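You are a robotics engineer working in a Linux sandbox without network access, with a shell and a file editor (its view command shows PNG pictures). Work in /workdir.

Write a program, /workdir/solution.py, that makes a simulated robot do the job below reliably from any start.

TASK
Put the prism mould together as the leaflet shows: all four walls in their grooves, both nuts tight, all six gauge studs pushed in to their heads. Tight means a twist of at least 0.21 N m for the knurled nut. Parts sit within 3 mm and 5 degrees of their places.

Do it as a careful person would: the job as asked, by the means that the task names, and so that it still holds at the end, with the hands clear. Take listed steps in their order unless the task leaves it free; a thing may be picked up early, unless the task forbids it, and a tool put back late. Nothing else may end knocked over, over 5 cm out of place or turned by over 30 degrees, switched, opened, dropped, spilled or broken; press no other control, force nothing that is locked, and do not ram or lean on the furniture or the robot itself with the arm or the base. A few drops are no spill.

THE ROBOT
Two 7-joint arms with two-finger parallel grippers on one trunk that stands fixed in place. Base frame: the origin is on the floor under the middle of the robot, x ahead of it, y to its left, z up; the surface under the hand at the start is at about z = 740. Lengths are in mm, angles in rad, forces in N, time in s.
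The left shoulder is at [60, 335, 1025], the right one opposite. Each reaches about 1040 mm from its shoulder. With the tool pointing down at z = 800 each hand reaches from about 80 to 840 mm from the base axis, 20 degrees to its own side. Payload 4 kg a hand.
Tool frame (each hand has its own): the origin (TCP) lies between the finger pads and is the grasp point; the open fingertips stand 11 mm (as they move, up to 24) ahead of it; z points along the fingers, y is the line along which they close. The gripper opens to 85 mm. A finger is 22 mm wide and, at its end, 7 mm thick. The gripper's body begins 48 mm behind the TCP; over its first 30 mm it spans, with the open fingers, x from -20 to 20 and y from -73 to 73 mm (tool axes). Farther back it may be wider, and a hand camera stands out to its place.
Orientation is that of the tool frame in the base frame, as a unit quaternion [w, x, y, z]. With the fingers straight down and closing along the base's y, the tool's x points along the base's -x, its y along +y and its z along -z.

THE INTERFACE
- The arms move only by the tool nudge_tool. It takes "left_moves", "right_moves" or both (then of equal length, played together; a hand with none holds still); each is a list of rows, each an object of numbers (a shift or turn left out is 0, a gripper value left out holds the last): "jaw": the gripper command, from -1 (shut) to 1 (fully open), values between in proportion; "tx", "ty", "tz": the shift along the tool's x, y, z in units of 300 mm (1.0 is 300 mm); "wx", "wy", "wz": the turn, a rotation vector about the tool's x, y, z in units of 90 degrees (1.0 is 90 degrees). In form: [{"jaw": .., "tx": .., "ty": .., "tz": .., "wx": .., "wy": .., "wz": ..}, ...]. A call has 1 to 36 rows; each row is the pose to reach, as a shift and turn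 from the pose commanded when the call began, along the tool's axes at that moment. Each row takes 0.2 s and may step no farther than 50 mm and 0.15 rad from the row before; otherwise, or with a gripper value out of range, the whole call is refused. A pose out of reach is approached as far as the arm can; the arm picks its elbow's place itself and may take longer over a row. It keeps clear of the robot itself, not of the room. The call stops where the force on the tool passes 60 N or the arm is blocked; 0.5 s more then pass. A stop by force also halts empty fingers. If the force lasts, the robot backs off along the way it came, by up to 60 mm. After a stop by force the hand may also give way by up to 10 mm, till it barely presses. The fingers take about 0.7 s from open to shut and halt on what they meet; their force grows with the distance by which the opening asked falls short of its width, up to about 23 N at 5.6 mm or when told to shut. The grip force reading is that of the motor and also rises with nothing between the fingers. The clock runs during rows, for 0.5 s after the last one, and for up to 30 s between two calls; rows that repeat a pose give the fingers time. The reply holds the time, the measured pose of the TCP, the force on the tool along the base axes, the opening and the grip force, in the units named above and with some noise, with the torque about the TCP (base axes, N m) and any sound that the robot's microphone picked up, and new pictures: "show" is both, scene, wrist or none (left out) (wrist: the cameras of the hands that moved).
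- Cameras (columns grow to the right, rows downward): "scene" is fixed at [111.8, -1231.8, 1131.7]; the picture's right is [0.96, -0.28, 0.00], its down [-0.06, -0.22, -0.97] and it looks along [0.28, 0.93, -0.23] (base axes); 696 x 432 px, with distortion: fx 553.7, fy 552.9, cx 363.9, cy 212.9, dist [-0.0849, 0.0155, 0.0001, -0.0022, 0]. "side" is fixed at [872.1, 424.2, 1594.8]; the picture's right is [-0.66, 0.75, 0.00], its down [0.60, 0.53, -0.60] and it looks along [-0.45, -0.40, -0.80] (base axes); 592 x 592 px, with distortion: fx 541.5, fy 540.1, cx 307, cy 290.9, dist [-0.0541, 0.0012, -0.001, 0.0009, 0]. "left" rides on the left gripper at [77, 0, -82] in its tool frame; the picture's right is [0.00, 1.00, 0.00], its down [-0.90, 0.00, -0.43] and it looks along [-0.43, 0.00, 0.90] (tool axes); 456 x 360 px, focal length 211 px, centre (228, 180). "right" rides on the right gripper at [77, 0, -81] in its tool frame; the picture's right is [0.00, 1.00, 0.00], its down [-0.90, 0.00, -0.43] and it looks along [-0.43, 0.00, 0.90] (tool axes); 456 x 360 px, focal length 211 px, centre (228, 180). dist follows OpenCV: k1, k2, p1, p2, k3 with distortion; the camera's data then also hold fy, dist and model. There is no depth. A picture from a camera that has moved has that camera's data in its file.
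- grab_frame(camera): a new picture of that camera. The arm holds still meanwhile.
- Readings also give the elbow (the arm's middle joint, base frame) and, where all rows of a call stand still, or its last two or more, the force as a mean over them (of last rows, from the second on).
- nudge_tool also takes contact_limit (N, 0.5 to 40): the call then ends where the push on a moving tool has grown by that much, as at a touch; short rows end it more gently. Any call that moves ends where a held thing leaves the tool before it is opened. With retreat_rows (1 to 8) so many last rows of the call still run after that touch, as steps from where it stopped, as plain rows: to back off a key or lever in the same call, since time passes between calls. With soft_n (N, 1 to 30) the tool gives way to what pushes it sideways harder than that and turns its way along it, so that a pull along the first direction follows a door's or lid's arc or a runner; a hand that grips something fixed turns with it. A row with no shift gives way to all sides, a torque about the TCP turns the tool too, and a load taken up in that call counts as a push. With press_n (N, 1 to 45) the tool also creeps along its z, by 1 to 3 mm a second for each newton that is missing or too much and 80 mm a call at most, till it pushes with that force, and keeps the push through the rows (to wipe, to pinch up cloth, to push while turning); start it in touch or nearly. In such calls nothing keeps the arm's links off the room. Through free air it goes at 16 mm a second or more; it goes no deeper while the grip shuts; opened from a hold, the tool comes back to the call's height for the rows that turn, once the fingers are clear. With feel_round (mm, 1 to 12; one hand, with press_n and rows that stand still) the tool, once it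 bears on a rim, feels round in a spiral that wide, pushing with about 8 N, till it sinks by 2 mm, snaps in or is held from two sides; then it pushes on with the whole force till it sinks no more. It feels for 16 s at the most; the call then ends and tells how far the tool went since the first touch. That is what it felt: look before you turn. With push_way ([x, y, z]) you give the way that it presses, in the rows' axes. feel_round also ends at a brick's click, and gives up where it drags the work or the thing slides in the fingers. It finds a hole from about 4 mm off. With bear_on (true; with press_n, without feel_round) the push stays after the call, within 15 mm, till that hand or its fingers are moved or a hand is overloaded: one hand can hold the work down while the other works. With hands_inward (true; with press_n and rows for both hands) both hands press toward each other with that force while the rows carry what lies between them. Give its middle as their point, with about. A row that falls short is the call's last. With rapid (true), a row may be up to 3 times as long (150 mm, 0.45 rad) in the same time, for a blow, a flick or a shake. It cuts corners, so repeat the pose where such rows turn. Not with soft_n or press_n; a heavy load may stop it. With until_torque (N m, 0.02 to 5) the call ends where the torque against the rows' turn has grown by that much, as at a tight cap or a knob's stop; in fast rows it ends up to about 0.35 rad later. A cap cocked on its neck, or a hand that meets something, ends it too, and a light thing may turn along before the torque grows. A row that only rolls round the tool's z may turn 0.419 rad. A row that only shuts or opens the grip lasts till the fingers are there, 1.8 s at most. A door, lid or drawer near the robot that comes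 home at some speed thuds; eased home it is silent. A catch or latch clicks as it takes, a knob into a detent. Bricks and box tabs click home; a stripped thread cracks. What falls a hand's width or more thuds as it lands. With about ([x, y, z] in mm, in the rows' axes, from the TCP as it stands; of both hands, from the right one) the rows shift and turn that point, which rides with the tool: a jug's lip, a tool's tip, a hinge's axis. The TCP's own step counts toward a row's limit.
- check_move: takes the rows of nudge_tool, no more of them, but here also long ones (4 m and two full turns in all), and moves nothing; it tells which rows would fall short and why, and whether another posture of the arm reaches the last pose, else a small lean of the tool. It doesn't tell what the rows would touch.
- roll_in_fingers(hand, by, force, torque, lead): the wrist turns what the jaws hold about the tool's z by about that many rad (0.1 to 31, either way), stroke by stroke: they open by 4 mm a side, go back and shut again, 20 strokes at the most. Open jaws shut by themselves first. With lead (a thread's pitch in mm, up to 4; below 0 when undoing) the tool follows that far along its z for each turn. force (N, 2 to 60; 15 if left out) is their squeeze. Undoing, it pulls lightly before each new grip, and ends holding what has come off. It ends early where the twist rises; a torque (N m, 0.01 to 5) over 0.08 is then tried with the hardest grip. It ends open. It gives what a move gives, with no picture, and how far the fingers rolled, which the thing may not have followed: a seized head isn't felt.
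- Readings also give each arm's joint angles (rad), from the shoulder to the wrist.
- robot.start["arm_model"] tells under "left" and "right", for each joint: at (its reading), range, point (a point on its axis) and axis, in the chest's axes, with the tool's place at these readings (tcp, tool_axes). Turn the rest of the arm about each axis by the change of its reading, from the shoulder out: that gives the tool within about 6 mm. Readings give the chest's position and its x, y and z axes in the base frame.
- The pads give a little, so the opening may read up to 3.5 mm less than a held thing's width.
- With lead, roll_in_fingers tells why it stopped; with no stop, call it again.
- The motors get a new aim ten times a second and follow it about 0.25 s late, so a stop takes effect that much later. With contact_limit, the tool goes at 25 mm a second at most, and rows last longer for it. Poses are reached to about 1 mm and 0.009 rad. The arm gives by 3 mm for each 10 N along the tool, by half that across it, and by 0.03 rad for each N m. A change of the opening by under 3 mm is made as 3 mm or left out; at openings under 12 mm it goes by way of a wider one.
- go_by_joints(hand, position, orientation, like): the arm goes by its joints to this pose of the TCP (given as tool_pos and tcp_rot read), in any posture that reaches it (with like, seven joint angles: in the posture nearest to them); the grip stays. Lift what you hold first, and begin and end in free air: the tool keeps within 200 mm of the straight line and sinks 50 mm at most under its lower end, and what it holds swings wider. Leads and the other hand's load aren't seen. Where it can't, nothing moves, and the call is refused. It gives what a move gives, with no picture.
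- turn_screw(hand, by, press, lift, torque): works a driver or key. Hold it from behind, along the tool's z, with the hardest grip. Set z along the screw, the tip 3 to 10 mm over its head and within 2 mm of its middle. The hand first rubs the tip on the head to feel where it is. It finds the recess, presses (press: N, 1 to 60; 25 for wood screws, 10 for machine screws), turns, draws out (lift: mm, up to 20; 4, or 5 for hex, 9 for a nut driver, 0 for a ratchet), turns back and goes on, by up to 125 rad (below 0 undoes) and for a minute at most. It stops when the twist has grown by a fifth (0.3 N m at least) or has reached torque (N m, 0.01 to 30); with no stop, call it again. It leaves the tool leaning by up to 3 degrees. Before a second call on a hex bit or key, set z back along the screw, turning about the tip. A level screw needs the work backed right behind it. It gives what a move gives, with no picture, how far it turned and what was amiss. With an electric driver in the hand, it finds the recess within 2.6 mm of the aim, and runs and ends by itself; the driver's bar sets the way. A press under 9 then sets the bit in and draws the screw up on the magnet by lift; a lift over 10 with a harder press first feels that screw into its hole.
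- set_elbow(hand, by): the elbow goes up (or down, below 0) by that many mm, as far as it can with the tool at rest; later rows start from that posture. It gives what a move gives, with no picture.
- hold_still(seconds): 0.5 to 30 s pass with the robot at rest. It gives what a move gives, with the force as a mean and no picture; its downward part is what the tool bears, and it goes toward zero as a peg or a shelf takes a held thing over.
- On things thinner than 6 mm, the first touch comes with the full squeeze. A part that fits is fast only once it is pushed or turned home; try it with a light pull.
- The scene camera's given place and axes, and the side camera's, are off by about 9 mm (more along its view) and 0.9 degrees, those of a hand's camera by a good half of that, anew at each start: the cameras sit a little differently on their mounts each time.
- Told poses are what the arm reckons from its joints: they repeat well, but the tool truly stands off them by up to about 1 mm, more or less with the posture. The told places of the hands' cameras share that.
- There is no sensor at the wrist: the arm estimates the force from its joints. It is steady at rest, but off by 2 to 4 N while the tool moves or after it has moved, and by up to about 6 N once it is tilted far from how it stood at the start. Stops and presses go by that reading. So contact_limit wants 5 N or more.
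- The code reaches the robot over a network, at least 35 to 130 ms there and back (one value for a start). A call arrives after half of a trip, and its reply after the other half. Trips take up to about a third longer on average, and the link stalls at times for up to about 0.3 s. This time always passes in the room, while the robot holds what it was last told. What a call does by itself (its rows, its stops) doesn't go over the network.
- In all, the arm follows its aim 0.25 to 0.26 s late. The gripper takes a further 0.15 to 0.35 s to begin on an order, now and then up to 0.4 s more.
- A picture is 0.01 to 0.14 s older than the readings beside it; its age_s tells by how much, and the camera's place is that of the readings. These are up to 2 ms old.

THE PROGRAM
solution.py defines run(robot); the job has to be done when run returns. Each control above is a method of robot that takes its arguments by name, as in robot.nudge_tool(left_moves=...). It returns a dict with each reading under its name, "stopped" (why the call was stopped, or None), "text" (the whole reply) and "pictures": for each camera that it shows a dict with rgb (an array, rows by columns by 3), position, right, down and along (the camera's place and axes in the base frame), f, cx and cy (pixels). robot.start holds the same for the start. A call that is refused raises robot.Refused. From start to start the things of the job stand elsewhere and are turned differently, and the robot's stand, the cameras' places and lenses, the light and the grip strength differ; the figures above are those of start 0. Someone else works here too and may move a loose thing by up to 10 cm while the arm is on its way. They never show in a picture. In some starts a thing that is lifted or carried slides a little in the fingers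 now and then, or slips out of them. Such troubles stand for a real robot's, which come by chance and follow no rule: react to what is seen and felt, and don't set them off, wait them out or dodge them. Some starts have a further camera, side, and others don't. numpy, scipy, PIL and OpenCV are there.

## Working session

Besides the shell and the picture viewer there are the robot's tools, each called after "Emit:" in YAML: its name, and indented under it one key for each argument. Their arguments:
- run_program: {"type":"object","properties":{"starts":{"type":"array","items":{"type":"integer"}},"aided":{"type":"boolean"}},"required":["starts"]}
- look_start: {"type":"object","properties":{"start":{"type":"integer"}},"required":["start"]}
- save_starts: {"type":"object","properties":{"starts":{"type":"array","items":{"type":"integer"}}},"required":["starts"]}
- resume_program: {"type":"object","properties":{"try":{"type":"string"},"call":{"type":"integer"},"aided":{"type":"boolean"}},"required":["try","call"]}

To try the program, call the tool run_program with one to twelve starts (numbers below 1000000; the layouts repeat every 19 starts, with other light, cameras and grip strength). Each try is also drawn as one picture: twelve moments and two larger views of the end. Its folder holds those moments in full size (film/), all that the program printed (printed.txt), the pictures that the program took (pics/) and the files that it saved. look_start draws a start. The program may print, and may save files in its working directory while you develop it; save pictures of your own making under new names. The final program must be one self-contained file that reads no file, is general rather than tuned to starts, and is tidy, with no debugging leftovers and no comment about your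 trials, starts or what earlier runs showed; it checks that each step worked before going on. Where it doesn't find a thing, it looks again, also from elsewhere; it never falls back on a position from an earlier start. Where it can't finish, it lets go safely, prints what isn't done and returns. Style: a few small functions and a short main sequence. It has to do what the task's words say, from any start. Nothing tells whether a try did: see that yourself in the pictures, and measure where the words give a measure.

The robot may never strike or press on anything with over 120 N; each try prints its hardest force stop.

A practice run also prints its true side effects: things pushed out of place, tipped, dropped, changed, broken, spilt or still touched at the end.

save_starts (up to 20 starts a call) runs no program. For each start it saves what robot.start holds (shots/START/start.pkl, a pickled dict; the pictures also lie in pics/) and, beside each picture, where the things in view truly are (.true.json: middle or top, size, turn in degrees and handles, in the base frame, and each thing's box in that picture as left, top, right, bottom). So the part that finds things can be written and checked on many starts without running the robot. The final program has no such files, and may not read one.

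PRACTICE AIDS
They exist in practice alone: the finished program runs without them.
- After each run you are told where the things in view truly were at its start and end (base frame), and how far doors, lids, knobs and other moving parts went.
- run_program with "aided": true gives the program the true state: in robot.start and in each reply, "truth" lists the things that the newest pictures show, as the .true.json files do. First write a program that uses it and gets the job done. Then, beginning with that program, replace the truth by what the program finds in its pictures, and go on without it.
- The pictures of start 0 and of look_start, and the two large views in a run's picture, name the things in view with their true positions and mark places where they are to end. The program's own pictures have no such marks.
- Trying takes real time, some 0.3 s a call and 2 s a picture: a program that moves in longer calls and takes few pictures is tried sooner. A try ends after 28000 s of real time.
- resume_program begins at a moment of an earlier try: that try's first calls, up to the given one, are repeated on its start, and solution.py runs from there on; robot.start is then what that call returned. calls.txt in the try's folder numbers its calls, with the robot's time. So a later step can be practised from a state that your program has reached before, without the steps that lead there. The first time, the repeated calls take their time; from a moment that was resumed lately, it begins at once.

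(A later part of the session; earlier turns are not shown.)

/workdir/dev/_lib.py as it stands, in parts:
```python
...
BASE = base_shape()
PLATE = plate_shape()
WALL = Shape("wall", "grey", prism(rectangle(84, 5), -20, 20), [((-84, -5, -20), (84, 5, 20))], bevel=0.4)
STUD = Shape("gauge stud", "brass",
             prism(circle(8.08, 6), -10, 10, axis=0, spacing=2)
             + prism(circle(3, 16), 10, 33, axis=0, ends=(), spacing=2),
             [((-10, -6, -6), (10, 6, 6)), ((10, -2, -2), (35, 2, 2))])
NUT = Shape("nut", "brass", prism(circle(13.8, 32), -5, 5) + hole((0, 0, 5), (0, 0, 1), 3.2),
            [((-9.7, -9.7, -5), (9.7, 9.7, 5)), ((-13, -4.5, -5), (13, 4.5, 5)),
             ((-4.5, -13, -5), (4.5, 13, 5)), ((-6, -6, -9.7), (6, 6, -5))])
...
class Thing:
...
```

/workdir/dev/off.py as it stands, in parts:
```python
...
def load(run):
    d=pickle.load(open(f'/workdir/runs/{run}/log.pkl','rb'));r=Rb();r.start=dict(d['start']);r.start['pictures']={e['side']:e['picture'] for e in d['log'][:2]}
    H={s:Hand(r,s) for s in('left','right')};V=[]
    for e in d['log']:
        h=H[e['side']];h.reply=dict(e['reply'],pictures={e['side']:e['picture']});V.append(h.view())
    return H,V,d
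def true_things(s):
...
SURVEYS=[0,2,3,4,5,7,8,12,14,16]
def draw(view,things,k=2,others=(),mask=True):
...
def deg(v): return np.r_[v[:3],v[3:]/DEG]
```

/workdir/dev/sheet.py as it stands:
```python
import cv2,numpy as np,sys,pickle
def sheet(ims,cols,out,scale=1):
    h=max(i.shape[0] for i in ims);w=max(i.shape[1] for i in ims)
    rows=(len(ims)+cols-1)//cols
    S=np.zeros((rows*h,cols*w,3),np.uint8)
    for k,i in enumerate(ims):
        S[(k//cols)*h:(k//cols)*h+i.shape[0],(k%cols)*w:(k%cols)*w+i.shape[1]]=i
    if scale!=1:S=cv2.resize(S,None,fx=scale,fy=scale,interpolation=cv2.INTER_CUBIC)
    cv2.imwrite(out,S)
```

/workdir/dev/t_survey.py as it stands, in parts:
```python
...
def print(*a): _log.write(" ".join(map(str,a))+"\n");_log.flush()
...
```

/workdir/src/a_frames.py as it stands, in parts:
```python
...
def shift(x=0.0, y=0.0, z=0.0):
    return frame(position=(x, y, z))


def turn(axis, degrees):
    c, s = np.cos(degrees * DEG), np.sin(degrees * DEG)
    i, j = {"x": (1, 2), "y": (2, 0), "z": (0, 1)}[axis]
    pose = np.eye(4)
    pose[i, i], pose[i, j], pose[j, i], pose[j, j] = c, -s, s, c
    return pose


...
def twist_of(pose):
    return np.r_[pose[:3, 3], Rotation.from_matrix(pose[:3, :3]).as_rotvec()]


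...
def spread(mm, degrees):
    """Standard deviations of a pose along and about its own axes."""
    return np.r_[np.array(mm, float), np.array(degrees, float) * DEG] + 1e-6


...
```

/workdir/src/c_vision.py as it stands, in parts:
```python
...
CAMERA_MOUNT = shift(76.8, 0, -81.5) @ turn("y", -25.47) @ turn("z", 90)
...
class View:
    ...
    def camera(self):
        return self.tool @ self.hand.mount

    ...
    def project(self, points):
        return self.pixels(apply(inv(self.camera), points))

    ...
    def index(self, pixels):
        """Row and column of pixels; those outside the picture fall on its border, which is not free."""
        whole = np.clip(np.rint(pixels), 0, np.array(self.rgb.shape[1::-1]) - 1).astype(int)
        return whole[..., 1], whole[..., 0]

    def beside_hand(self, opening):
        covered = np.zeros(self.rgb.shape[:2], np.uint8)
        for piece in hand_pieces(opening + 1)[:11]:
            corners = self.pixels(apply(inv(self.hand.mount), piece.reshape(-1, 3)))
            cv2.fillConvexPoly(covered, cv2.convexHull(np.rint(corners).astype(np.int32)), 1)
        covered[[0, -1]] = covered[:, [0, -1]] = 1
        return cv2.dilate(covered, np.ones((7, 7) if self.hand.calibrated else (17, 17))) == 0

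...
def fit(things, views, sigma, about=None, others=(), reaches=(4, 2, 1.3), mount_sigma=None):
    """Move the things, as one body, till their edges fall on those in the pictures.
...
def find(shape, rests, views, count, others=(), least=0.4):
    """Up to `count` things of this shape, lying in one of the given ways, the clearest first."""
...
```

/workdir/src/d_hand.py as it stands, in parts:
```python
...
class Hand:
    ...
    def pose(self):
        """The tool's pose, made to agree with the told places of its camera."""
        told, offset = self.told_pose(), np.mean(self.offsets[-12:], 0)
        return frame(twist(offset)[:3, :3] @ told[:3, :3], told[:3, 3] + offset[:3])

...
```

```bash
cd /workdir && cat dev/t_survey.py dev/off.py dev/c2.py dev/show.py; cat view/truth.txt | head -80
```

```text
import pickle
_log=open("dbg.txt","w")
def print(*a): _log.write(" ".join(map(str,a))+"\n");_log.flush()
LOG=[]
_view=Hand.view
def view(self):
    LOG.append(dict(side=self.side,reply={k:v for k,v in self.reply.items() if k not in('pictures','arm_model')},picture=self.reply['pictures'][self.side]))
    return _view(self)
Hand.view=view
def view_pose(hand,point,distance,yaws):
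    out=unit(np.r_[(point-hand.shoulder)[:2],0])
    best=[]
    for i,yaw in enumerate(yaws):
        for tilt in(0,10,20,30,40):
            P=tool_pose((0,0,0),yaw,np.cross((0,0,-1),out)*tilt*DEG);C=P@CAMERA_MOUNT
            P[:3,3]=point-apply(C,unit(np.array([0,-.33,1]))*distance)
            best.append((hand.strain(P)+i+tilt/10,len(best),P))
    return min(best)[2]
def run(robot):
    L,R=Hand(robot,'left'),Hand(robot,'right')
    b=np.array([t for t in robot.start['truth'] if t['name']=='mould base'][0]['centre'])-[0,0,20]
    for h in(L,R): print(h.side,h.posture(h.pose),h.read('joint angles'))
    def go(h,P):
        ok=h.follow(h.sweep([P]));print(h.side,ok,P[:3,3].round(),np.round(split_turn(P)[0]),np.round(h.posture(P),2),h.read('joint angles'),np.round(apart(h.pose,P),2))
        if not ok: print([l for l in h.reply['text'].split('\n') if not l.startswith(('left_','right_','chest'))])
    park=lambda h:tool_pose((380,h.sign*520,1060),h.sign*80)
    go(L,park(L))
    for h in(R,L):
        s=h.sign
        for p,yaw in(((460,430),90),((720,420),40),((720,130),0),((430,170),90)):
            go(h,view_pose(h,np.array([p[0],s*p[1],TABLE]),385,[s*(yaw+d) for d in(0,20,-20,40,-40)]));h.look()
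        for yaw in(20,110,200,280):
            go(h,view_pose(h,b,290,[s*(yaw+d) for d in(0,20,-20,40,-40)]));h.look()
        go(h,park(h))
    pickle.dump(dict(start={k:v for k,v in robot.start.items() if k!='pictures'},log=LOG),open('log.pkl','wb'))
import sys,pickle,glob,time,numpy as np,cv2
sys.path[:0]=['/workdir/dev']
src=''.join(open(f).read() for f in sorted(glob.glob('/workdir/src/[a-z]_*.py')))
open('/workdir/dev/_lib.py','w').write(src)
from _lib import *
import _lib
from sheet import sheet
from truth import truth
np.set_printoptions(precision=2,suppress=True,linewidth=200)
class Rb: pass
def load(run):
    d=pickle.load(open(f'/workdir/runs/{run}/log.pkl','rb'));r=Rb();r.start=dict(d['start']);r.start['pictures']={e['side']:e['picture'] for e in d['log'][:2]}
    H={s:Hand(r,s) for s in('left','right')};V=[]
    for e in d['log']:
        h=H[e['side']];h.reply=dict(e['reply'],pictures={e['side']:e['picture']});V.append(h.view())
    return H,V,d
def true_things(s):
    out=[]
    for t in truth(s%19):
        c=np.array(t['centre']);n=t['name'];P=shift(*c)
        if n=='mould base': out.append(Thing(BASE,shift(c[0],c[1],754)@turn('z',t['yaw']+90)))
        if n=='end plate': out.append(Thing(PLATE,P@turn('z',t['yaw']+90)))
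        if n=='mould wall': out.append(Thing(WALL,P@turn('z',t['yaw'])))
        if n=='gauge stud': out.append(Thing(STUD,P@turn('z',t['yaw'])@shift(-12.5)))
        if n=='knurled nut': out.append(Thing(NUT,shift(c[0],c[1],749.7)))
    return out
SURVEYS=[0,2,3,4,5,7,8,12,14,16]
def draw(view,things,k=2,others=(),mask=True):
    im=view.rgb[...,::-1].copy()
    if mask: im[~view.free]=im[~view.free]*.7+(0,40,0)
    im=cv2.resize(im.clip(0,255).astype(np.uint8),None,fx=k,fy=k,interpolation=cv2.INTER_CUBIC)
    for t in things:
        P,n,w,o,line,cl=measure_edges([t],view,others,1.3)
        for q,nn,ww,l,c in zip(view.project(P),n,w,line,cl):
            if ww>0: cv2.circle(im,tuple(int(a) for a in ((q+.5)*k-.5)*16),12,(0,255,0) if abs(q@nn-l)<.6 and c>.2 else (0,0,255),-1,cv2.LINE_AA,4)
    return im
def deg(v): return np.r_[v[:3],v[3:]/DEG]
from off import *
for s in SURVEYS:
    H,V,d=load(f'004_start{s}');T=true_things(s);tb=[t for t in T if t.shape is BASE][0]
    for side in H:
        vs=[v for v in V if v.hand.side==side];t0=time.time()
        b=find(BASE,[shift(z=754)],vs[:1],1,least=.2)
        if not b: print(s,side,'no base');b=[Thing(BASE,tb.pose)];b[0].score=0
        b=b[0];e0=deg(twist_of(inv(tb.pose)@b.pose));t1=time.time()-t0
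        q=fit([b],vs,spread((8,8,.3),(0,0,3)),reaches=(8,5,3,2,1.3,1.3),mount_sigma=spread((5,5,5),(.6,.6,.6)),others=[t for t in T if t is not tb])
        e=deg(twist_of(inv(tb.pose)@b.pose));r=[]
        for v in vs:
            m=measure_edges([b],v,[t for t in T if t is not tb],1.3);x=(dot(v.project(m[0]),m[1])-m[4])[m[2]>.5];r.append(np.median(x) if len(x)>20 else np.nan)
        print(s,side[0],'%.2f %.1fs'%(b.score,t1),e0[[0,1,5]].round(1),'q%.2f'%q,e[[0,1,2,5]],'mount',deg(twist_of(inv(CAMERA_MOUNT)@H[side].mount)),np.array(r)[4:])
import sys,pickle,cv2,numpy as np
sys.path.insert(0,'/workdir/dev')
from sheet import sheet
# usage: show.py dir cols scale names...
d=sys.argv[1];cols=int(sys.argv[2]);sc=float(sys.argv[3]);ims=[]
for n in sys.argv[4:]:
    if n.endswith('.png'): i=cv2.imread(f'{d}/{n}')
    else: i=pickle.load(open(f'{d}/{n}.pkl','rb'))['pic']['rgb'][...,::-1].copy()
    if n.startswith('leaf'): i=i[::-1,::-1].copy()
    cv2.putText(i,n[-16:],(5,12),0,.4,(0,0,255),1);ims.append(i)
sheet(ims,cols,'/workdir/view/a.png',sc)
START 0 [436.4, 145.4, 1062.1] [482.0, -250.1, 1025.4] [-0.1, 0.0, 1024.9] {'scene': ((432, 696), 553.7), 'right': ((360, 456), 211.2), 'left': ((360, 456), 211.2), 'side': ((592, 592), 541.5)}
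   end plate [16, 204, 40] [(470, 179, 760, -90), (552, -210, 760, 87)]
   gauge stud [14, 16, 45] [(365, -246, 747, -53), (380, -312, 747, -55), (449, -301, 747, -105), (483, -385, 747, -87), (529, -279, 747, -72), (648, -294, 747, -68)]
   knurled nut [28, 28, 15] [(396, -456, 747, -120), (612, -398, 747, -148)]
   mould base [210, 220, 69] [(492, -17, 774, -88)]
   mould wall [168, 10, 40] [(360, 302, 760, 78), (393, 131, 760, 178), (465, 327, 766, -92), (673, 160, 760, -119)]
   wooden holder [120, 200, 16] [(540, 325, 748, -92)]
START 1 [479.7, 254.8, 1080.5] [453.8, -71.5, 1058.0] [-0.1, 0.1, 1024.7] {'scene': ((432, 696), 553.7), 'right': ((360, 456), 211.2), 'left': ((360, 456), 211.2), 'side': ((592, 592), 526.5)}
   end plate [16, 204, 40] [(360, -88, 760, -11), (613, 325, 760, 86)]
   gauge stud [14, 16, 45] [(391, -247, 747, -60), (447, -131, 747, -80), (493, -188, 747, -90), (499, -120, 747, -100), (597, -112, 747, -115), (655, -131, 747, -93)]
   knurled nut [28, 28, 15] [(619, -193, 747, -128), (622, -253, 747, 24)]
   mould base [210, 220, 69] [(565, 91, 774, -77)]
   mould wall [168, 10, 40] [(391, 524, 760, 95), (408, 288, 760, 91), (546, 470, 766, -77), (731, 186, 760, 90)]
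   wooden holder [120, 200, 16] [(619, 487, 748, -77)]
START 2 [473.0, 267.9, 1070.2] [514.6, -174.5, 1043.6] [-0.2, -0.1, 1024.7] {'scene': ((432, 696), 553.7), 'right': ((360, 456), 211.2), 'left': ((360, 456), 211.2), 'side': ((592, 592), 765.2)}
   end plate [16, 204, 40] [(455, 207, 760, 6), (562, -67, 760, 111)]
   gauge stud [14, 16, 45] [(470, -181, 747, -100), (521, -198, 747, -97), (597, -279, 747, -98), (693, -217, 747, -53), (751, -264, 747, -59), (767, -68, 747, -65)]
   knurled nut [28, 28, 15] [(665, -341, 747, 157), (702, -289, 747, 96)]
   mould base [210, 220, 69] [(698, 124, 774, -172)]
   mould wall [168, 10, 40] [(571, 420, 766, -91), (601, 302, 760, -178), (671, 418, 766, -91), (811, 382, 760, -122)]
   wooden holder [120, 200, 16] [(646, 418, 748, -91)]
START 3 [540.1, 318.4, 996.9] [450.0, -94.3, 1037.0] [-0.1, -0.0, 1024.8] {'scene': ((432, 696), 505.6), 'right': ((360, 456), 211.2), 'left': ((360, 456), 211.2), 'side': ((592, 592), 765.2)}
   end plate [16, 204, 40] [(502, 319, 760, 79), (672, -59, 760, -83)]
   gauge stud [14, 16, 45] [(390, -77, 747, -85), (481, -183, 747, -106), (507, -104, 747, -120), (539, -234, 747, -66), (641, -228, 747, -80), (641, -154, 747, -99)]
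   knurled nut [28, 28, 15] [(443, -54, 747, 133), (643, -282, 747, 85)]
   mould base [210, 220, 69] [(543, 114, 774, 84)]
   mould wall [168, 10, 40] [(380, 96, 760, 89), (583, 504, 766, -67), (629, 524, 766, -67), (750, 343, 760, -105)]
   wooden holder [120, 200, 16] [(561, 494, 748, -67)]
START 4 [532.7, 106.6, 1000.9] [462.6, -286.0, 1045.0] [0.2, 0.0, 1024.9] {'scene': ((432, 696), 492.6), 'right': ((360, 456), 211.2), 'left': ((360, 456), 211.2), 'side': ((592, 592), 765.2)}
   end plate [16, 204, 40] [(554, -209, 760, -91), (634, 102, 760, -101)]
   gauge stud [14, 16, 45] [(373, -395, 747, -98), (415, -265, 747, -70), (465, -401, 747, -91), (491, -296, 747, -106), (563, -334, 747, -113), (620, -297, 747, -126)]
   knurled nut [28, 28, 15] [(362, -223, 747, -118), (520, -461, 747, -44)]
   mould base [210, 220, 69] [(534, -59, 774, 91)]
   mould wall [168, 10, 40] [(364, 114, 760, 103), (434, 275, 760, -88), (555, 335, 766, -87), (589, 180, 760, 168)]
   wooden holder [120, 200, 16] [(580, 336, 748, -87)]
START 5 [477.5, 259.7, 1035.3] [438.2, -141.4, 1081.1] [0.1, -0.0, 1024.8] {'scene': ((432, 696), 458.3), 'right': ((360, 456), 211.2), 'left': ((360, 456), 211.2), 'side': ((592, 592), 571.6)}
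   end plate [16, 204, 40] [(659, -97, 760, -98), (730, 228, 760, 109)]
   gauge stud [14, 16, 45] [(471, -297, 747, -86), (502, -185, 747, -120), (526, -92, 747, -90), (527, -276, 747, -111), (637, -205, 747, -55), (702, -195, 747, -77)]
   knurled nut [28, 28, 15] [(475, -120, 747, 90), (750, -190, 747, -113)]
   mould base [210, 220, 69] [(598, 56, 774, 87)]
   mould wall [168, 10, 40] [(461, 438, 760, -107), (541, 388, 766, -93), (640, 382, 766, -93), (831, 393, 760, -98)]
   wooden holder [120, 200, 16] [(615, 384, 748, -93)]
START 6 [498.4, 379.9, 1027.9] [450.0, -94.4, 1060.6] [-0.1, 0.1, 1024.8] {'scene': ((432, 696), 553.7), 'right': ((360, 456), 211.2), 'left': ((360, 456), 211.2), 'side': ((592, 592), 617.6)}
   end plate [16, 204, 40] [(431, 271, 760, -58), (460, -327, 760, 84)]
   gauge stud [14, 16, 45] [(372, -262, 747, -113), (377, -156, 747, -113), (442, -191, 747, -68), (448, -263, 747, -94), (585, -229, 747, -101), (591, -162, 747, -120)]
   knurled nut [28, 28, 15] [(714, -44, 747, 52), (725, -106, 747, 40)]
   mould base [210, 220, 69] [(505, 27, 774, 114)]
   mould wall [168, 10, 40] [(393, 445, 766, -95), (443, 441, 766, -95), (542, 432, 766, -95), (620, 417, 760, 104)]
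   wooden holder [120, 200, 16] [(467, 439, 748, -95)]
START 7 [491.6, 232.5, 1058.7] [510.3, -185.9, 1009.1] [0.1, -0.0, 1024.9] {'scene': ((432, 696), 532.0), 'right': ((360, 456), 211.2), 'left': ((360, 456), 211.2), 'side': ((592, 592), 505.0)}
   end plate [16, 204, 40] [(470, -44, 760, -168), (532, 166, 760, 87)]
   gauge stud [14, 16, 45] [(437, -284, 747, -116), (504, -286, 747, -126), (552, -399, 747, -113), (559, -268, 747, -75), (644, -371, 747, -73), (660, -206, 747, -54)]
   knurled nut [28, 28, 15] [(433, -227, 747, -103), (716, -350, 747, -4)]
   mould base [210, 220, 69] [(649, -2, 774, 9)]
   mould wall [168, 10, 40] [(421, 286, 766, -87), (471, 289, 766, -87), (521, 292, 766, -87), (773, 313, 760, -102)]
   wooden holder [120, 200, 16] [(496, 290, 748, -87)]
START 8 [513.2, 178.1, 1012.1] [493.4, -226.4, 1034.7] [-0.0, 0.0, 1024.7] {'scene': ((432, 696), 553.7), 'right': ((360, 456), 211.2), 'left': ((360, 456), 211.2), 'side': ((592, 592), 515.5)}
   end plate [16, 204, 40] [(473, -215, 760, 8), (690, 160, 760, 79)]
   gauge stud [14, 16, 45] [(473, -374, 747, -109), (532, -216, 747, -73), (573, -265, 747, -91), (603, -403, 747, -82), (609, -294, 747, -89), (722, -259, 747, -67)]
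   knurled nut [28, 28, 15] [(752, -196, 747, -155), (862, -438, 747, 20)]
   mould base [210, 220, 69] [(640, -39, 774, -90)]
   mould wall [168, 10, 40] [(468, 275, 760, 77), (479, 90, 760, -80), (638, 310, 766, -91), (842, 330, 760, -66)]
   wooden holder [120, 200, 16] [(613, 311, 748, -91)]
START 9 [444.7, 117.8, 1057.8] [547.0, -306.6, 989.7] [-0.1, 0.2, 1024.8] {'scene': ((432, 696), 461.6), 'right': ((360, 456), 211.2), 'left': ((360, 456), 211.2), 'side': ((592, 592), 550.4)}
   end plate [16, 204, 40] [(313, -126, 760, 13), (439, 172, 760, 70)]
   gauge stud [14, 16, 45] [(338, -268, 747, -93), (382, -393, 747, -79), (421, -302, 747, -80), (444, -390, 747, -96), (468, -278, 747, -70), (520, -359, 747, -104)]
   knurled nut [28, 28, 15] [(417, -172, 747, -57), (569, -235, 747, -148)]
   leaflet [420, 193, 265] [(798, -103, 873, -89)]
   mould base [210, 220, 69] [(491, -19, 774, -94)]
   mould wall [168, 10, 40] [(396, 325, 766, -94), (496, 317, 766, -94), (600, 347, 760, 106), (674, 171, 760, 91)]
START 10 [415.5, 195.3, 1089.7] [440.0, -133.5, 1086.0] [-0.0, 0.1, 1024.9] {'scene': ((432, 696), 436.2), 'right': ((360, 456), 211.2), 'left': ((360, 456), 211.2), 'side': ((592, 592), 765.2)}
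   end plate [16, 204, 40] [(456, 140, 760, 93), (519, -220, 760, -92)]
   gauge stud [14, 16, 45] [(354, -329, 747, -127), (372, -238, 747, -73), (458, -155, 747, -109), (486, -285, 747, -62), (533, -166, 747, -111), (597, -310, 747, -86)]
   knurled nut [28, 28, 15] [(312, -478, 747, -109), (317, -231, 747, -134)]
   mould base [210, 220, 69] [(419, -1, 774, -87)]
   mould wall [168, 10, 40] [(342, 318, 766, -83), (391, 324, 766, -83), (441, 331, 766, -83), (638, 233, 760, -82)]
   wooden holder [120, 200, 16] [(416, 328, 748, -83)]
START 11 [486.2, 323.1, 1019.3] [452.7, -82.1, 1046.1] [-0.0, -0.0, 1024.9] {'scene': ((432, 696), 553.6), 'right': ((360, 456), 211.2), 'left': ((360, 456), 211.2), 'side': ((592, 592), 588.0)}
   end plate [16, 204, 40] [(412, 88, 760, -5), (616, -97, 760, -87)]
   gauge stud [14, 16, 45] [(431, -75, 747, -71), (461, -147, 747, -119), (485, -70, 747, -101), (532, -153, 747, -95), (648, -210, 747, -95), (656, -283, 747, -55)]
```

View /workdir/start0/pics/000_side.png

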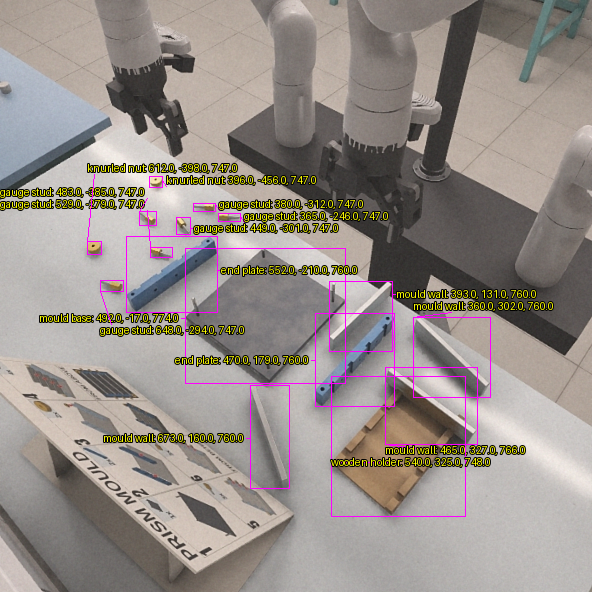

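```bash
cd /workdir && ls runs/002_start0 runs/003_start1 runs/004_start0 && python3 dev/show.py runs/002_start0 2 1.6 leaf0 leaf1; cat dev/sheet.py dev/truth.py; sed -n 81,200p view/truth.txt
```

```text
runs/002_start0:
base0.pkl
base1.pkl
calls.txt
film
film.png
jaw-0.5.pkl
jaw-0.8.pkl
jaw-1.pkl
jaw0.5.pkl
jaw0.pkl
leaf0.pkl
leaf1.pkl
leaf2.pkl
leaf3.pkl
leaf4.pkl
nut1.pkl
pics
plate1.pkl
plate2.pkl
printed.txt
solution.py
studs0.pkl
studs1.pkl

runs/003_start1:
L.pkl
base0.pkl
base1.pkl
base2.pkl
base3.pkl
base4.pkl
base5.pkl
calls.txt
film
film.png
hand0.pkl
hand1.pkl
hand2.pkl
hand3.pkl
nut0.pkl
nut1.pkl
pics
pinA0.pkl
pinA1.pkl
pinB0.pkl
pinB1.pkl
plate0.pkl
plate1.pkl
plate2.pkl
plate3.pkl
plate4.pkl
plate5.pkl
printed.txt
solution.py
stud0.pkl
stud1.pkl
stud2.pkl

runs/004_start0:
calls.txt
dbg.txt
film
film.png
log.pkl
pics
printed.txt
solution.py
import cv2,numpy as np,sys,pickle
def sheet(ims,cols,out,scale=1):
    h=max(i.shape[0] for i in ims);w=max(i.shape[1] for i in ims)
    rows=(len(ims)+cols-1)//cols
    S=np.zeros((rows*h,cols*w,3),np.uint8)
    for k,i in enumerate(ims):
        S[(k//cols)*h:(k//cols)*h+i.shape[0],(k%cols)*w:(k%cols)*w+i.shape[1]]=i
    if scale!=1:S=cv2.resize(S,None,fx=scale,fy=scale,interpolation=cv2.INTER_CUBIC)
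    cv2.imwrite(out,S)
import json,pickle,numpy as np
def truth(s):
    T={}
    for c in ['scene','side','left','right']:
        try: L=json.load(open(f'/workdir/shots/{s}/pics/000_{c}.true.json'))['things']
        except FileNotFoundError: continue
        for t in L: T[(t['name'],tuple(t['centre']))]=t
    return list(T.values())
   knurled nut [28, 28, 15] [(733, -198, 747, 74), (748, 148, 747, 65)]
   mould base [210, 220, 69] [(586, 86, 774, -90)]
   mould wall [168, 10, 40] [(443, 442, 760, -86), (555, 436, 766, -85), (655, 445, 766, -85), (693, 275, 760, -164)]
   wooden holder [120, 200, 16] [(580, 438, 748, -85)]
START 12 [428.5, 334.7, 1057.0] [440.9, -130.4, 1088.1] [0.1, 0.0, 1024.7] {'scene': ((432, 696), 553.7), 'right': ((360, 456), 211.2), 'left': ((360, 456), 211.2), 'side': ((592, 592), 525.6)}
   end plate [16, 204, 40] [(451, 130, 760, -1), (712, -62, 760, -42)]
   gauge stud [14, 16, 45] [(399, -30, 747, -100), (414, -240, 747, -60), (431, -176, 747, -87), (511, -125, 747, -88), (601, -133, 747, -109), (692, -229, 747, -101)]
   knurled nut [28, 28, 15] [(415, -93, 747, 86), (462, -15, 747, 57)]
   mould base [210, 220, 69] [(612, 142, 774, -91)]
   mould wall [168, 10, 40] [(552, 453, 766, -99), (562, 303, 760, 164), (601, 444, 766, -99), (719, 355, 760, -102)]
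   wooden holder [120, 200, 16] [(527, 457, 748, -99)]
START 13 [498.0, 218.3, 993.7] [434.9, -148.7, 1075.6] [-0.1, 0.1, 1024.8] {'scene': ((432, 696), 516.7), 'right': ((360, 456), 211.2), 'left': ((360, 456), 211.2), 'side': ((592, 592), 533.8)}
   end plate [16, 204, 40] [(514, -204, 760, -103), (518, 182, 760, 86)]
   gauge stud [14, 16, 45] [(358, -212, 747, -62), (359, -284, 747, -89), (403, -302, 747, -96), (446, -277, 747, -95), (514, -293, 747, -66), (669, -392, 747, -58)]
   knurled nut [28, 28, 15] [(559, -476, 747, 19), (656, -217, 747, 41)]
   mould base [210, 220, 69] [(569, -7, 774, 17)]
   mould wall [168, 10, 40] [(360, 316, 760, 108), (543, 300, 766, -90), (593, 300, 766, -90), (722, 307, 760, 84)]
   wooden holder [120, 200, 16] [(518, 300, 748, -90)]
START 14 [477.7, 258.4, 1058.9] [437.8, -140.5, 1065.5] [0.1, -0.0, 1024.7] {'scene': ((432, 696), 519.7), 'right': ((360, 456), 211.2), 'left': ((360, 456), 211.2), 'side': ((592, 592), 547.1)}
   end plate [16, 204, 40] [(547, 213, 760, 90), (741, -12, 760, 173)]
   gauge stud [14, 16, 45] [(397, -126, 747, -113), (434, -351, 747, -91), (490, -340, 747, -111), (537, -225, 747, -92), (624, -197, 747, -115), (663, -280, 747, -68)]
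   knurled nut [28, 28, 15] [(566, -163, 747, -96), (688, -214, 747, -172)]
   mould base [210, 220, 69] [(525, 36, 774, -90)]
   mould wall [168, 10, 40] [(477, 369, 760, -64), (602, 332, 766, -73), (650, 347, 766, -73), (686, 81, 760, 93)]
   wooden holder [120, 200, 16] [(674, 355, 748, -73)]
START 15 [514.2, 175.4, 1020.5] [533.8, -330.5, 1000.4] [0.1, -0.1, 1024.6] {'scene': ((432, 696), 531.3), 'right': ((360, 456), 211.2), 'left': ((360, 456), 211.2), 'side': ((592, 592), 765.2)}
   end plate [16, 204, 40] [(496, 85, 760, 104), (523, -246, 760, 100)]
   gauge stud [14, 16, 45] [(351, -275, 747, -119), (412, -330, 747, -114), (428, -464, 747, -75), (521, -342, 747, -112), (580, -315, 747, -78), (599, -422, 747, -52)]
   knurled nut [28, 28, 15] [(366, -395, 747, -50), (720, -326, 747, 62)]
   mould base [210, 220, 69] [(549, -84, 774, -90)]
   mould wall [168, 10, 40] [(436, 280, 766, -77), (485, 291, 766, -77), (534, 302, 766, -77), (678, 228, 760, 56)]
   wooden holder [120, 200, 16] [(461, 286, 748, -77)]
START 16 [431.0, 158.2, 1050.9] [437.6, -140.9, 1073.5] [-0.1, 0.0, 1024.9] {'scene': ((432, 696), 473.7), 'right': ((360, 456), 211.2), 'left': ((360, 456), 211.2), 'side': ((592, 592), 490.9)}
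   end plate [16, 204, 40] [(352, -15, 760, 177), (358, 265, 760, -19)]
   gauge stud [14, 16, 45] [(373, -326, 747, -123), (417, -207, 747, -109), (434, -313, 747, -123), (481, -155, 747, -105), (510, -252, 747, -106), (640, -133, 747, -87)]
   knurled nut [28, 28, 15] [(444, -404, 747, 153), (454, -77, 747, -69)]
   mould base [210, 220, 69] [(611, 23, 774, 95)]
   mould wall [168, 10, 40] [(443, 350, 766, -90), (493, 350, 766, -90), (586, 209, 760, -166), (707, 360, 760, 96)]
   wooden holder [120, 200, 16] [(518, 350, 748, -90)]
START 17 [504.8, 335.8, 1033.4] [373.6, -41.7, 1046.8] [-0.0, 0.0, 1024.7] {'scene': ((432, 696), 458.9), 'right': ((360, 456), 211.2), 'left': ((360, 456), 211.2), 'side': ((592, 592), 542.7)}
   end plate [16, 204, 40] [(564, 324, 760, 75), (675, -143, 760, -105)]
   gauge stud [14, 16, 45] [(375, -133, 747, -121), (443, -100, 747, -117), (467, -234, 747, -117), (504, -135, 747, -96), (522, -241, 747, -83), (624, -66, 747, -96)]
   knurled nut [28, 28, 15] [(367, -245, 747, -35), (648, -239, 747, -62)]
   mould base [210, 220, 69] [(487, 127, 774, 103)]
   mould wall [168, 10, 40] [(368, 381, 760, -97), (534, 460, 766, -84), (584, 465, 766, -84), (687, 528, 760, 122)]
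   wooden holder [120, 200, 16] [(509, 457, 748, -84)]
START 18 [516.0, 171.0, 1044.5] [430.9, -161.1, 1091.9] [-0.0, -0.2, 1024.8] {'scene': ((432, 696), 520.5), 'right': ((360, 456), 211.2), 'left': ((360, 456), 211.2), 'side': ((592, 592), 633.6)}
   end plate [16, 204, 40] [(363, -344, 760, 163), (546, 176, 760, 90)]
   gauge stud [14, 16, 45] [(443, -329, 747, -79), (463, -401, 747, -62), (479, -210, 747, -61), (507, -275, 747, -99), (594, -376, 747, -114), (615, -311, 747, -116)]
   knurled nut [28, 28, 15] [(598, -232, 747, 46), (682, -40, 747, -179)]
   mould base [210, 220, 69] [(498, -27, 774, -23)]
   mould wall [168, 10, 40] [(358, 347, 760, 73), (493, 300, 766, -90), (543, 300, 766, -90), (693, 296, 760, -119)]
   wooden holder [120, 200, 16] [(518, 300, 748, -90)]
```

View /workdir/view/a.png

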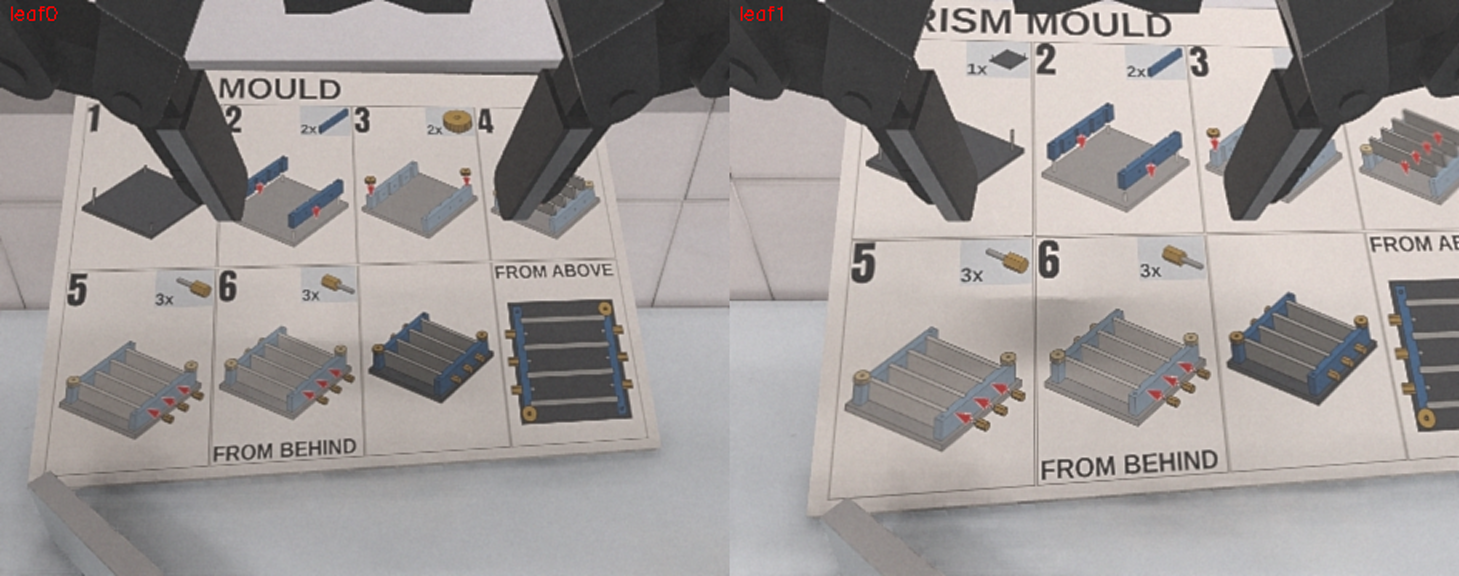

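```bash
cd /workdir && cat > dev/c3.py <<'EOF'
from off import *
def find_base(views):
    hand=views[0].hand;mount=hand.mount;res=[]
    cands=[t for v in views for t in find(BASE,[shift(z=754)],[v],1,least=.3)]
    cands=sorted(cands,key=lambda t:-t.score)
    for t in cands[:4]:
        for q in (0,90):
            hand.mount=mount;b=Thing(BASE,t.pose@turn('z',q))
            s=fit([b],views,spread((10,10,.3),(0,0,3)),reaches=(10,7,5,3,2,1.3),mount_sigma=spread((5,5,5),(.6,.6,.6)))
            res.append((s,b,hand.mount,t.score))
    res.sort(key=lambda r:-r[0]);hand.mount=res[0][2]
    return res
for s in SURVEYS:
    H,V,d=load(f'004_start{s}');T=true_things(s);tb=[t for t in T if t.shape is BASE][0]
    for side in H:
        vs=[v for v in V if v.hand.side==side];t0=time.time()
        res=find_base(vs[:5]);b=res[0][1]
        def err(b):
            e=deg(twist_of(inv(tb.pose)@b.pose))
            if abs(e[5])>90: e=deg(twist_of(inv(tb.pose)@b.pose@turn('z',180)))
            return e[[0,1,2,5]]
        e0=err(b);H[side].mount=CAMERA_MOUNT if 0 else H[side].mount
        q=fit([b],vs,spread((8,8,.3),(0,0,3)),reaches=(8,5,3,2,1.3,1.3),mount_sigma=spread((5,5,5),(.6,.6,.6)))
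        print(s,side[0],'%.1fs'%(time.time()-t0),' '.join('%.2f%s'%(r[0],'*' if abs(err(r[1])).max()<12 else '') for r in res),e0.round(1),'q%.2f'%q,err(b).round(1))
EOF
cd dev && python3 c3.py
```

```text
0 l 3.1s 0.98* 0.97* 0.79 0.77 0.52 0.51 0.43 0.40 [ 0.7 -0.2  0.  -0.4] q0.99 [ 0.8  0.7  0.  -0.3]
0 r 2.7s 0.95* 0.88* 0.70 0.70 0.59 0.58 0.43 0.41 [-0.3  2.7  0.1 -0.4] q0.96 [-0.6  2.   0.1 -0.3]
2 l 3.6s 0.98* 0.98* 0.98* 0.98* 0.74 0.73 0.70 0.54 [-0.5  0.1 -0.   0.6] q0.98 [-0.6  0.5  0.1  0.5]
2 r 2.6s 0.89* 0.85* 0.80 0.80 0.69 0.54 [ 3.6  1.2 -0.  -0.7] q0.96 [ 0.7  1.3 -0.   0.5]
3 l 3.2s 0.97* 0.97* 0.97* 0.78 0.76 0.63 0.48 0.44 [-1.5  1.8 -0.   0.3] q0.99 [-0.2 -0.1  0.1 -0.5]
3 r 2.5s 0.97* 0.84 0.40 0.38 0.31 0.30 [-10.1   7.5  -0.1  -0.7] q0.66 [-4.   2.1 -0.3 -0.2]
4 l 3.5s 0.93* 0.72 0.46 0.46 0.41 0.39 0.28 0.28 [-15.2 -12.7   0.2   1.3] q0.69 [-1.9 -2.5  0.2  0.3]
4 r 2.7s 0.97* 0.84* 0.84* 0.74 0.73 0.73 0.57 0.56 [-3.5 -2.6  0.1 -0.2] q0.92 [-0.5  0.8  0.   0.5]
5 l 2.6s 0.93* 0.93* 0.93* 0.84 0.84 0.84 0.75 0.66 [-3.6  0.9  0.   0.4] q0.97 [-0.4 -0.3  0.2 -0.1]
5 r 3.0s 0.90* 0.90* 0.80 0.77 0.42 0.40 0.39 0.37 [-5.7 -4.  -0.  -0.4] q0.97 [-1.8 -0.  -0.1 -0.2]
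7 l 2.8s 0.96* 0.85 0.50 0.49 0.49 0.49 0.44 0.43 [-0.7 -1.9 -0.1 -0. ] q0.97 [-0.3 -0.6 -0.1 -0.2]
7 r 3.3s 0.98* 0.98* 0.98* 0.91 0.91 0.91 0.77 0.75 [ 1.2  0.4 -0.  -0.2] q0.99 [ 1.5  0.2  0.1 -0.1]
8 l 2.7s 0.96* 0.96* 0.87 0.87 0.82 0.77 0.44 0.44 [-5.1  2.5 -0.1  0.1] q0.98 [-0.2  0.1 -0.1  0.4]
8 r 2.7s 0.93* 0.93* 0.87 0.71 0.60 0.58 0.41 0.37 [-2.3  1.9  0.   0.6] q0.96 [-2.1  1.5  0.   0.6]
12 l 3.0s 0.97* 0.97* 0.94* 0.82 0.82 0.82 0.39 0.39 [-0.6  1.6  0.1  0.5] q0.98 [-0.6  1.2  0.2  0.4]
12 r 2.5s 0.95* 0.95* 0.87 0.87 0.47 0.28 0.27 0.25 [ 3.2 -0.2  0.   0.4] q0.99 [-1.8 -0.1  0.2  0.5]
14 l 2.7s 0.97* 0.97* 0.97* 0.78 0.69 0.69 0.54 0.54 [ 2.2 -3.9 -0.   0.8] q0.97 [-0.4 -0.2 -0.   0.2]
14 r 2.5s 0.92* 0.77 0.38 0.37 0.35 0.32 0.29 0.26 [6.3 4.4 0.  0.2] q0.94 [1.7 0.3 0.  0.2]
16 l 2.3s 0.93* 0.82 0.82 0.75 0.73 0.73 0.52 0.49 [ 0.2 -0.8  0.  -0.2] q0.96 [ 0.5 -0.9  0.  -0.2]
16 r 2.6s 0.95* 0.94* 0.87 0.86 0.62 0.62 0.41 0.36 [-0.6  0.3 -0.  -0.1] q0.98 [ 0.   0.9  0.1 -0.2]
```

```bash
cd /workdir && cat > dev/c4.py <<'EOF'
from off import *
MS=spread((5,5,5),(.6,.6,.6))
def find_base(views):
    hand=views[0].hand;mount=hand.mount;res=[]
    cands=[t for v in views for t in find(BASE,[shift(z=754)],[v],1,least=.3)]
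    cands=sorted(cands,key=lambda t:-t.score)
    for t in cands[:4]:
        for q in (0,90):
            hand.mount=mount;b=Thing(BASE,t.pose@turn('z',q))
            s=fit([b],views,spread((10,10,.3),(0,0,3)),reaches=(10,7,5,3,2,1.3),mount_sigma=MS)
            res.append((s,t.pose@turn('z',q)))
    hand.mount=mount
    return Thing(BASE,max(res,key=lambda r:r[0])[1])
out={}
for s in SURVEYS:
    H,V,d=load(f'004_start{s}');T=true_things(s);tb=[t for t in T if t.shape is BASE][0]
    for side in H:
        vs=[v for v in V if v.hand.side==side];t0=time.time()
        b=find_base(vs[:5])
        def err(b):
            e=deg(twist_of(inv(tb.pose)@b.pose))
            if abs(e[5])>90: e=deg(twist_of(inv(tb.pose)@b.pose@turn('z',180)))
            return e[[0,1,2,5]]
        e0=err(b)
        q=fit([b],vs,spread((10,10,.3),(0,0,3)),reaches=(20,14,10,7,5,3,2,1.3,1.3),mount_sigma=MS)
        out[s,side]=H[side].mount
        print(s,side[0],'%.1fs'%(time.time()-t0),e0.round(1),'q%.2f'%q,err(b).round(1),deg(twist_of(inv(CAMERA_MOUNT)@H[side].mount)).round(1))
pickle.dump(out,open('mounts.pkl','wb'))
EOF
cd dev && python3 c4.py
```

```text
0 l 3.3s [ 1.8 -3.3  0.  -0.3] q0.99 [ 0.8  0.7  0.  -0.3] [ 2.5 -0.1  2.7  0.2  0.   0. ]
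0 r 2.7s [ 1.3  1.3  0.  -0.8] q0.96 [-0.6  2.   0.1 -0.3] [-0.8 -4.8  4.3 -0.3  0.3 -0.5]
2 l 3.8s [ 5.3  0.4 -0.   0.2] q0.98 [-0.6  0.5  0.1  0.5] [-2.8  6.4  0.   0.3  0.6 -0. ]
2 r 2.2s [ 7.2 -3.3 -0.   0.3] q0.96 [ 0.7  1.3 -0.   0.5] [-0.8 -0.  -1.9 -0.5  0.3 -0. ]
3 l 4.3s [ 0.8  2.5 -0.1 -1.1] q0.99 [-0.2 -0.1  0.  -0.5] [ 2.6  0.9 -0.6 -0.1 -0.1 -0.8]
3 r 4.0s [-6.3 -3.9 -0.1 -0.6] q0.97 [-1.3 -0.7 -0.2 -0.3] [-6.3 -0.6 -5.2  0.4  0.2 -0.3]
4 l 3.9s [ 4.1  5.4  0.1 -0.1] q0.95 [0.4 0.1 0.1 0.5] [ 2.9 -2.2  5.3 -0.3  0.1 -0.6]
4 r 3.1s [-4.1 -1.7 -0.  -0.5] q0.92 [-0.5  0.8 -0.   0.5] [-4.  -1.6  8.9  0.4 -0.  -1. ]
5 l 4.1s [-6.7  7.3  0.  -0.2] q0.97 [-0.4 -0.3  0.1 -0.1] [-0.1  3.6 10.9  0.4  0.2  0.1]
5 r 3.9s [-2.1 -2.7 -0.  -0.2] q0.97 [-1.8 -0.  -0.1 -0.2] [-0.6  3.9  0.6  0.5 -0.2 -0. ]
7 l 4.0s [ 6.3 -6.5 -0.  -0.7] q0.97 [-0.3 -0.5 -0.1 -0.2] [-2.7 -4.2 -6.9  0.2 -0.1 -0.6]
7 r 3.1s [-8.6  7.6 -0.   0.1] q0.99 [ 1.5  0.2  0.1 -0.1] [ 3.  -2.4 -6.6 -0.2  0.6  0.3]
8 l 3.5s [-7.8  1.2 -0.1  0.3] q0.98 [-0.2  0.1 -0.1  0.4] [-1.6  4.6  2.3 -0.3 -0.2 -0.2]
8 r 3.1s [-14.4  10.5   0.1   1.2] q0.96 [-2.1  1.5  0.   0.6] [ 1.9  2.4 -2.8  0.1  0.5  0.9]
12 l 4.1s [2.1 0.4 0.1 0.6] q0.98 [-0.6  1.2  0.2  0.4] [ 0.8 -3.3  5.8 -0.2 -0.2  0. ]
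12 r 3.2s [1.9 7.9 0.  0.5] q0.99 [-1.8 -0.1  0.1  0.5] [-2.4 -2.2  5.8  0.  -0.1  0. ]
14 l 3.1s [ 1.1  0.7 -0.1  0. ] q0.97 [-0.4 -0.2 -0.1  0.1] [ 2.8  1.7 -0.3  0.3 -0.1 -0.1]
14 r 3.1s [ 3.4  0.2 -0.   0.1] q0.95 [ 1.7  0.3 -0.   0.2] [ 1.3  0.1  1.   0.  -0.1 -0.2]
16 l 4.1s [ 6.2 -2.4  0.  -0.6] q0.96 [ 0.5 -0.9  0.  -0.2] [-0.9 -4.2  4.3  0.9 -0.1 -0.5]
16 r 4.2s [ 0.3 -1.8 -0.   0.2] q0.98 [ 0.   0.9  0.1 -0.2] [-2.2 -3.   1.6 -0.3  0.   0.4]
```

```bash
cd /workdir && cat >> dev/off.py <<'EOF'
def loadcal(s):
    M=pickle.load(open('/workdir/dev/mounts.pkl','rb'))
    H,V,d=load(f'004_start{s}')
    for k in H: H[k].mount=M[s,k];H[k].calibrated=True
    for v,e in zip(V,d['log']): v.free=v.beside_hand(e['reply'][e['side']+'_grip_width'])
    return H,V,true_things(s)
def match(t,T):
    c=[u for u in T if u.shape is t.shape];u=min(c,key=lambda u:norm(u.at-t.at))
    e=deg(twist_of(inv(u.pose)@t.pose))
    if t.shape in(WALL,BASE) and abs(e[5])>90: e=deg(twist_of(inv(u.pose)@t.pose@turn('z',180)))
    if t.shape is NUT: e[5]=0
    return e
EOF
cat > dev/d1.py <<'EOF'
from off import *
REST={PLATE:[shift(z=760)],WALL:[shift(z=760),shift(z=766)],STUD:[shift(z=747)],NUT:[shift(z=749.7)]}
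for s in [int(a) for a in sys.argv[1:]] or SURVEYS:
    H,V,T=loadcal(s);oth=[t for t in T if t.shape is BASE]
    for sh,n in((PLATE,2),(WALL,4),(NUT,2),(STUD,6)):
        t0=time.time();F=find(sh,REST[sh],V,n+2,oth,least=.2);oth=oth+F[:n]
        txt=[]
        for t in F:
            e=match(t,T);good=norm(e[:3])<3.5 and abs(e[5])<6
            txt.append('%.2f%s'%(t.score,'' if good else str(e[[0,1,2,5]].round().astype(int)).replace('  ',' ') if norm(e[:3])<30 else 'X'))
        print(s,sh.name[-4:],'%.0fs'%(time.time()-t0),' '.join(txt))
EOF
cd dev && python3 d1.py
```

```text
0 late 17s 0.77 0.73
0 wall 15s 0.75 0.74 0.68 0.59X 0.55
0 nut 3s 0.86 0.85 0.52X 0.46X
0 stud 8s 0.72[ 23  -1  0 -178] 0.71 0.70[ 23  1  0 174] 0.69 0.61[ 24  1  0 179] 0.60 0.39X 0.37X
2 late 15s 0.78 0.67
2 wall 15s 0.71 0.71 0.70 0.65 0.61X 0.52X
2 nut 3s 0.87 0.85 0.44X 0.39X
2 stud 7s 0.73 0.68[ 26  0  0 174] 0.67[1 2 0 6] 0.66[ 25  1  0 175] 0.66 0.59[ 26  1  0 174] 0.30X
3 late 19s 0.85 0.84
3 wall 17s 0.82 0.70 0.61X 0.59 0.56[-3 4 -6 0] 0.53X
3 nut 3s 0.89 0.84 0.54X 0.40X
3 stud 8s 0.79 0.77[ 23  1  0 -179] 0.72 0.72[ 24  0  0 179] 0.70[ 25  2  0 178] 0.67 0.38X 0.27X
4 late 19s 0.82 0.73
4 wall 19s 0.77 0.73 0.69 0.68 0.60X
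4 nut 3s 0.86 0.83 0.44X 0.43X
4 stud 9s 0.76[ 25  0  0 179] 0.71 0.71[ 25  1  0 -176] 0.68[0 2 0 8] 0.67 0.59[ 24  2  0 175]
5 late 22s 0.82 0.81
5 wall 20s 0.81 0.79 0.74 0.62 0.62X
5 nut 3s 0.88 0.85 0.42X 0.42X
5 stud 8s 0.79 0.75[ 24  0  0 174] 0.71 0.69[ 25  1  0 171] 0.69[ 24  0  0 177] 0.65 0.48X
7 late 18s 0.80 0.77
7 wall 15s 0.76 0.70 0.67 0.67 0.53X 0.52X
7 nut 3s 0.85 0.85 0.52X 0.50X
7 stud 8s 0.76 0.76[ 24  0  0 178] 0.74[ 24  -1  0 -178] 0.71 0.70[ 24  2  0 175] 0.69 0.45X
8 late 20s 0.76 0.73
8 wall 17s 0.83 0.75 0.69 0.69[-1 2 -6 0] 0.61[ 1 -10  0  0] 0.54X
8 nut 3s 0.89 0.74 0.49X 0.41X
8 stud 6s 0.74[ 23  0  0 173] 0.71[ 23 -1  0 178] 0.69[-2 0 0 7] 0.67[-3 0 0 8] 0.67[ 23 -1  0 180] 0.67
12 late 19s 0.89 0.68
12 wall 18s 0.84 0.81 0.76 0.74 0.55X 0.54X
12 nut 3s 0.82 0.81 0.43X 0.42X
12 stud 8s 0.76[ 25 -2  0 178] 0.73[ 0 -2 0 9] 0.65 0.64[ 25 -1  0 173] 0.64 0.63[ 24  0  0 177] 0.41X 0.38X
14 late 17s 0.81 0.70
14 wall 16s 0.74 0.72 0.63 0.61X 0.61 0.54X
14 nut 3s 0.85 0.84 0.41X 0.40X
14 stud 7s 0.73[ 24  2  0 173] 0.73[ 25 -1  0 175] 0.72[ 24  1  0 -178] 0.70 0.70 0.67 0.50X 0.42X
16 late 11s 0.80 0.76
16 wall 12s 0.78 0.71 0.69 0.66 0.61X 0.56X
16 nut 2s 0.87 0.85 0.42X 0.41X
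16 stud 5s 0.78 0.76 0.73 0.70[ 26 -1  0 179] 0.69[ 26 -1  0 179] 0.68[ 26  0  0 178] 0.44X
```

```bash
cd /workdir && cat > dev/d2.py <<'EOF'
from off import *
REST={PLATE:[shift(z=760)],WALL:[shift(z=760),shift(z=766)],STUD:[shift(z=747)],NUT:[shift(z=749.7)]}
H,V,T=loadcal(0);oth=[t for t in T if t.shape is BASE]
F=find(STUD,REST[STUD],V,6,oth,least=.2)
ims=[]
for t in F:
    v=min([v for v in V if v.free[v.index(v.project(t.at))]],key=lambda v:norm(v.camera[:3,3]-t.at))
    c=(v.project(t.at)*6).astype(int);im=draw(v,[t],6);im=cv2.copyMakeBorder(im,150,150,150,150,0)
    ims.append(im[c[1]:c[1]+300,c[0]:c[0]+300])
W=find(WALL,REST[WALL],V,5,oth,least=.2)
sheet(ims,6,'/workdir/view/a.png',.8)
sheet([draw(V[i],W,1.6) for i in (10,11,12,13)],2,'/workdir/view/b.png')
for w in W: print(w.at,w.score,match(w,T))
EOF
cd dev && python3 d2.py
```

```text
[393.49 131.14 759.91] 0.7535194722202266 [-0.48 -0.16 -0.09 -0.   -0.   -0.2 ]
[464.54 326.78 766.01] 0.7407819893210223 [ 0.23 -0.46  0.01  0.   -0.    0.49]
[360.59 302.06 759.85] 0.6772556039580196 [ 0.18 -0.57 -0.15 -0.   -0.   -0.1 ]
[765.66 -22.66 760.12] 0.5917462076400506 [114.83 169.59   0.12  -0.    -0.    33.11]
```

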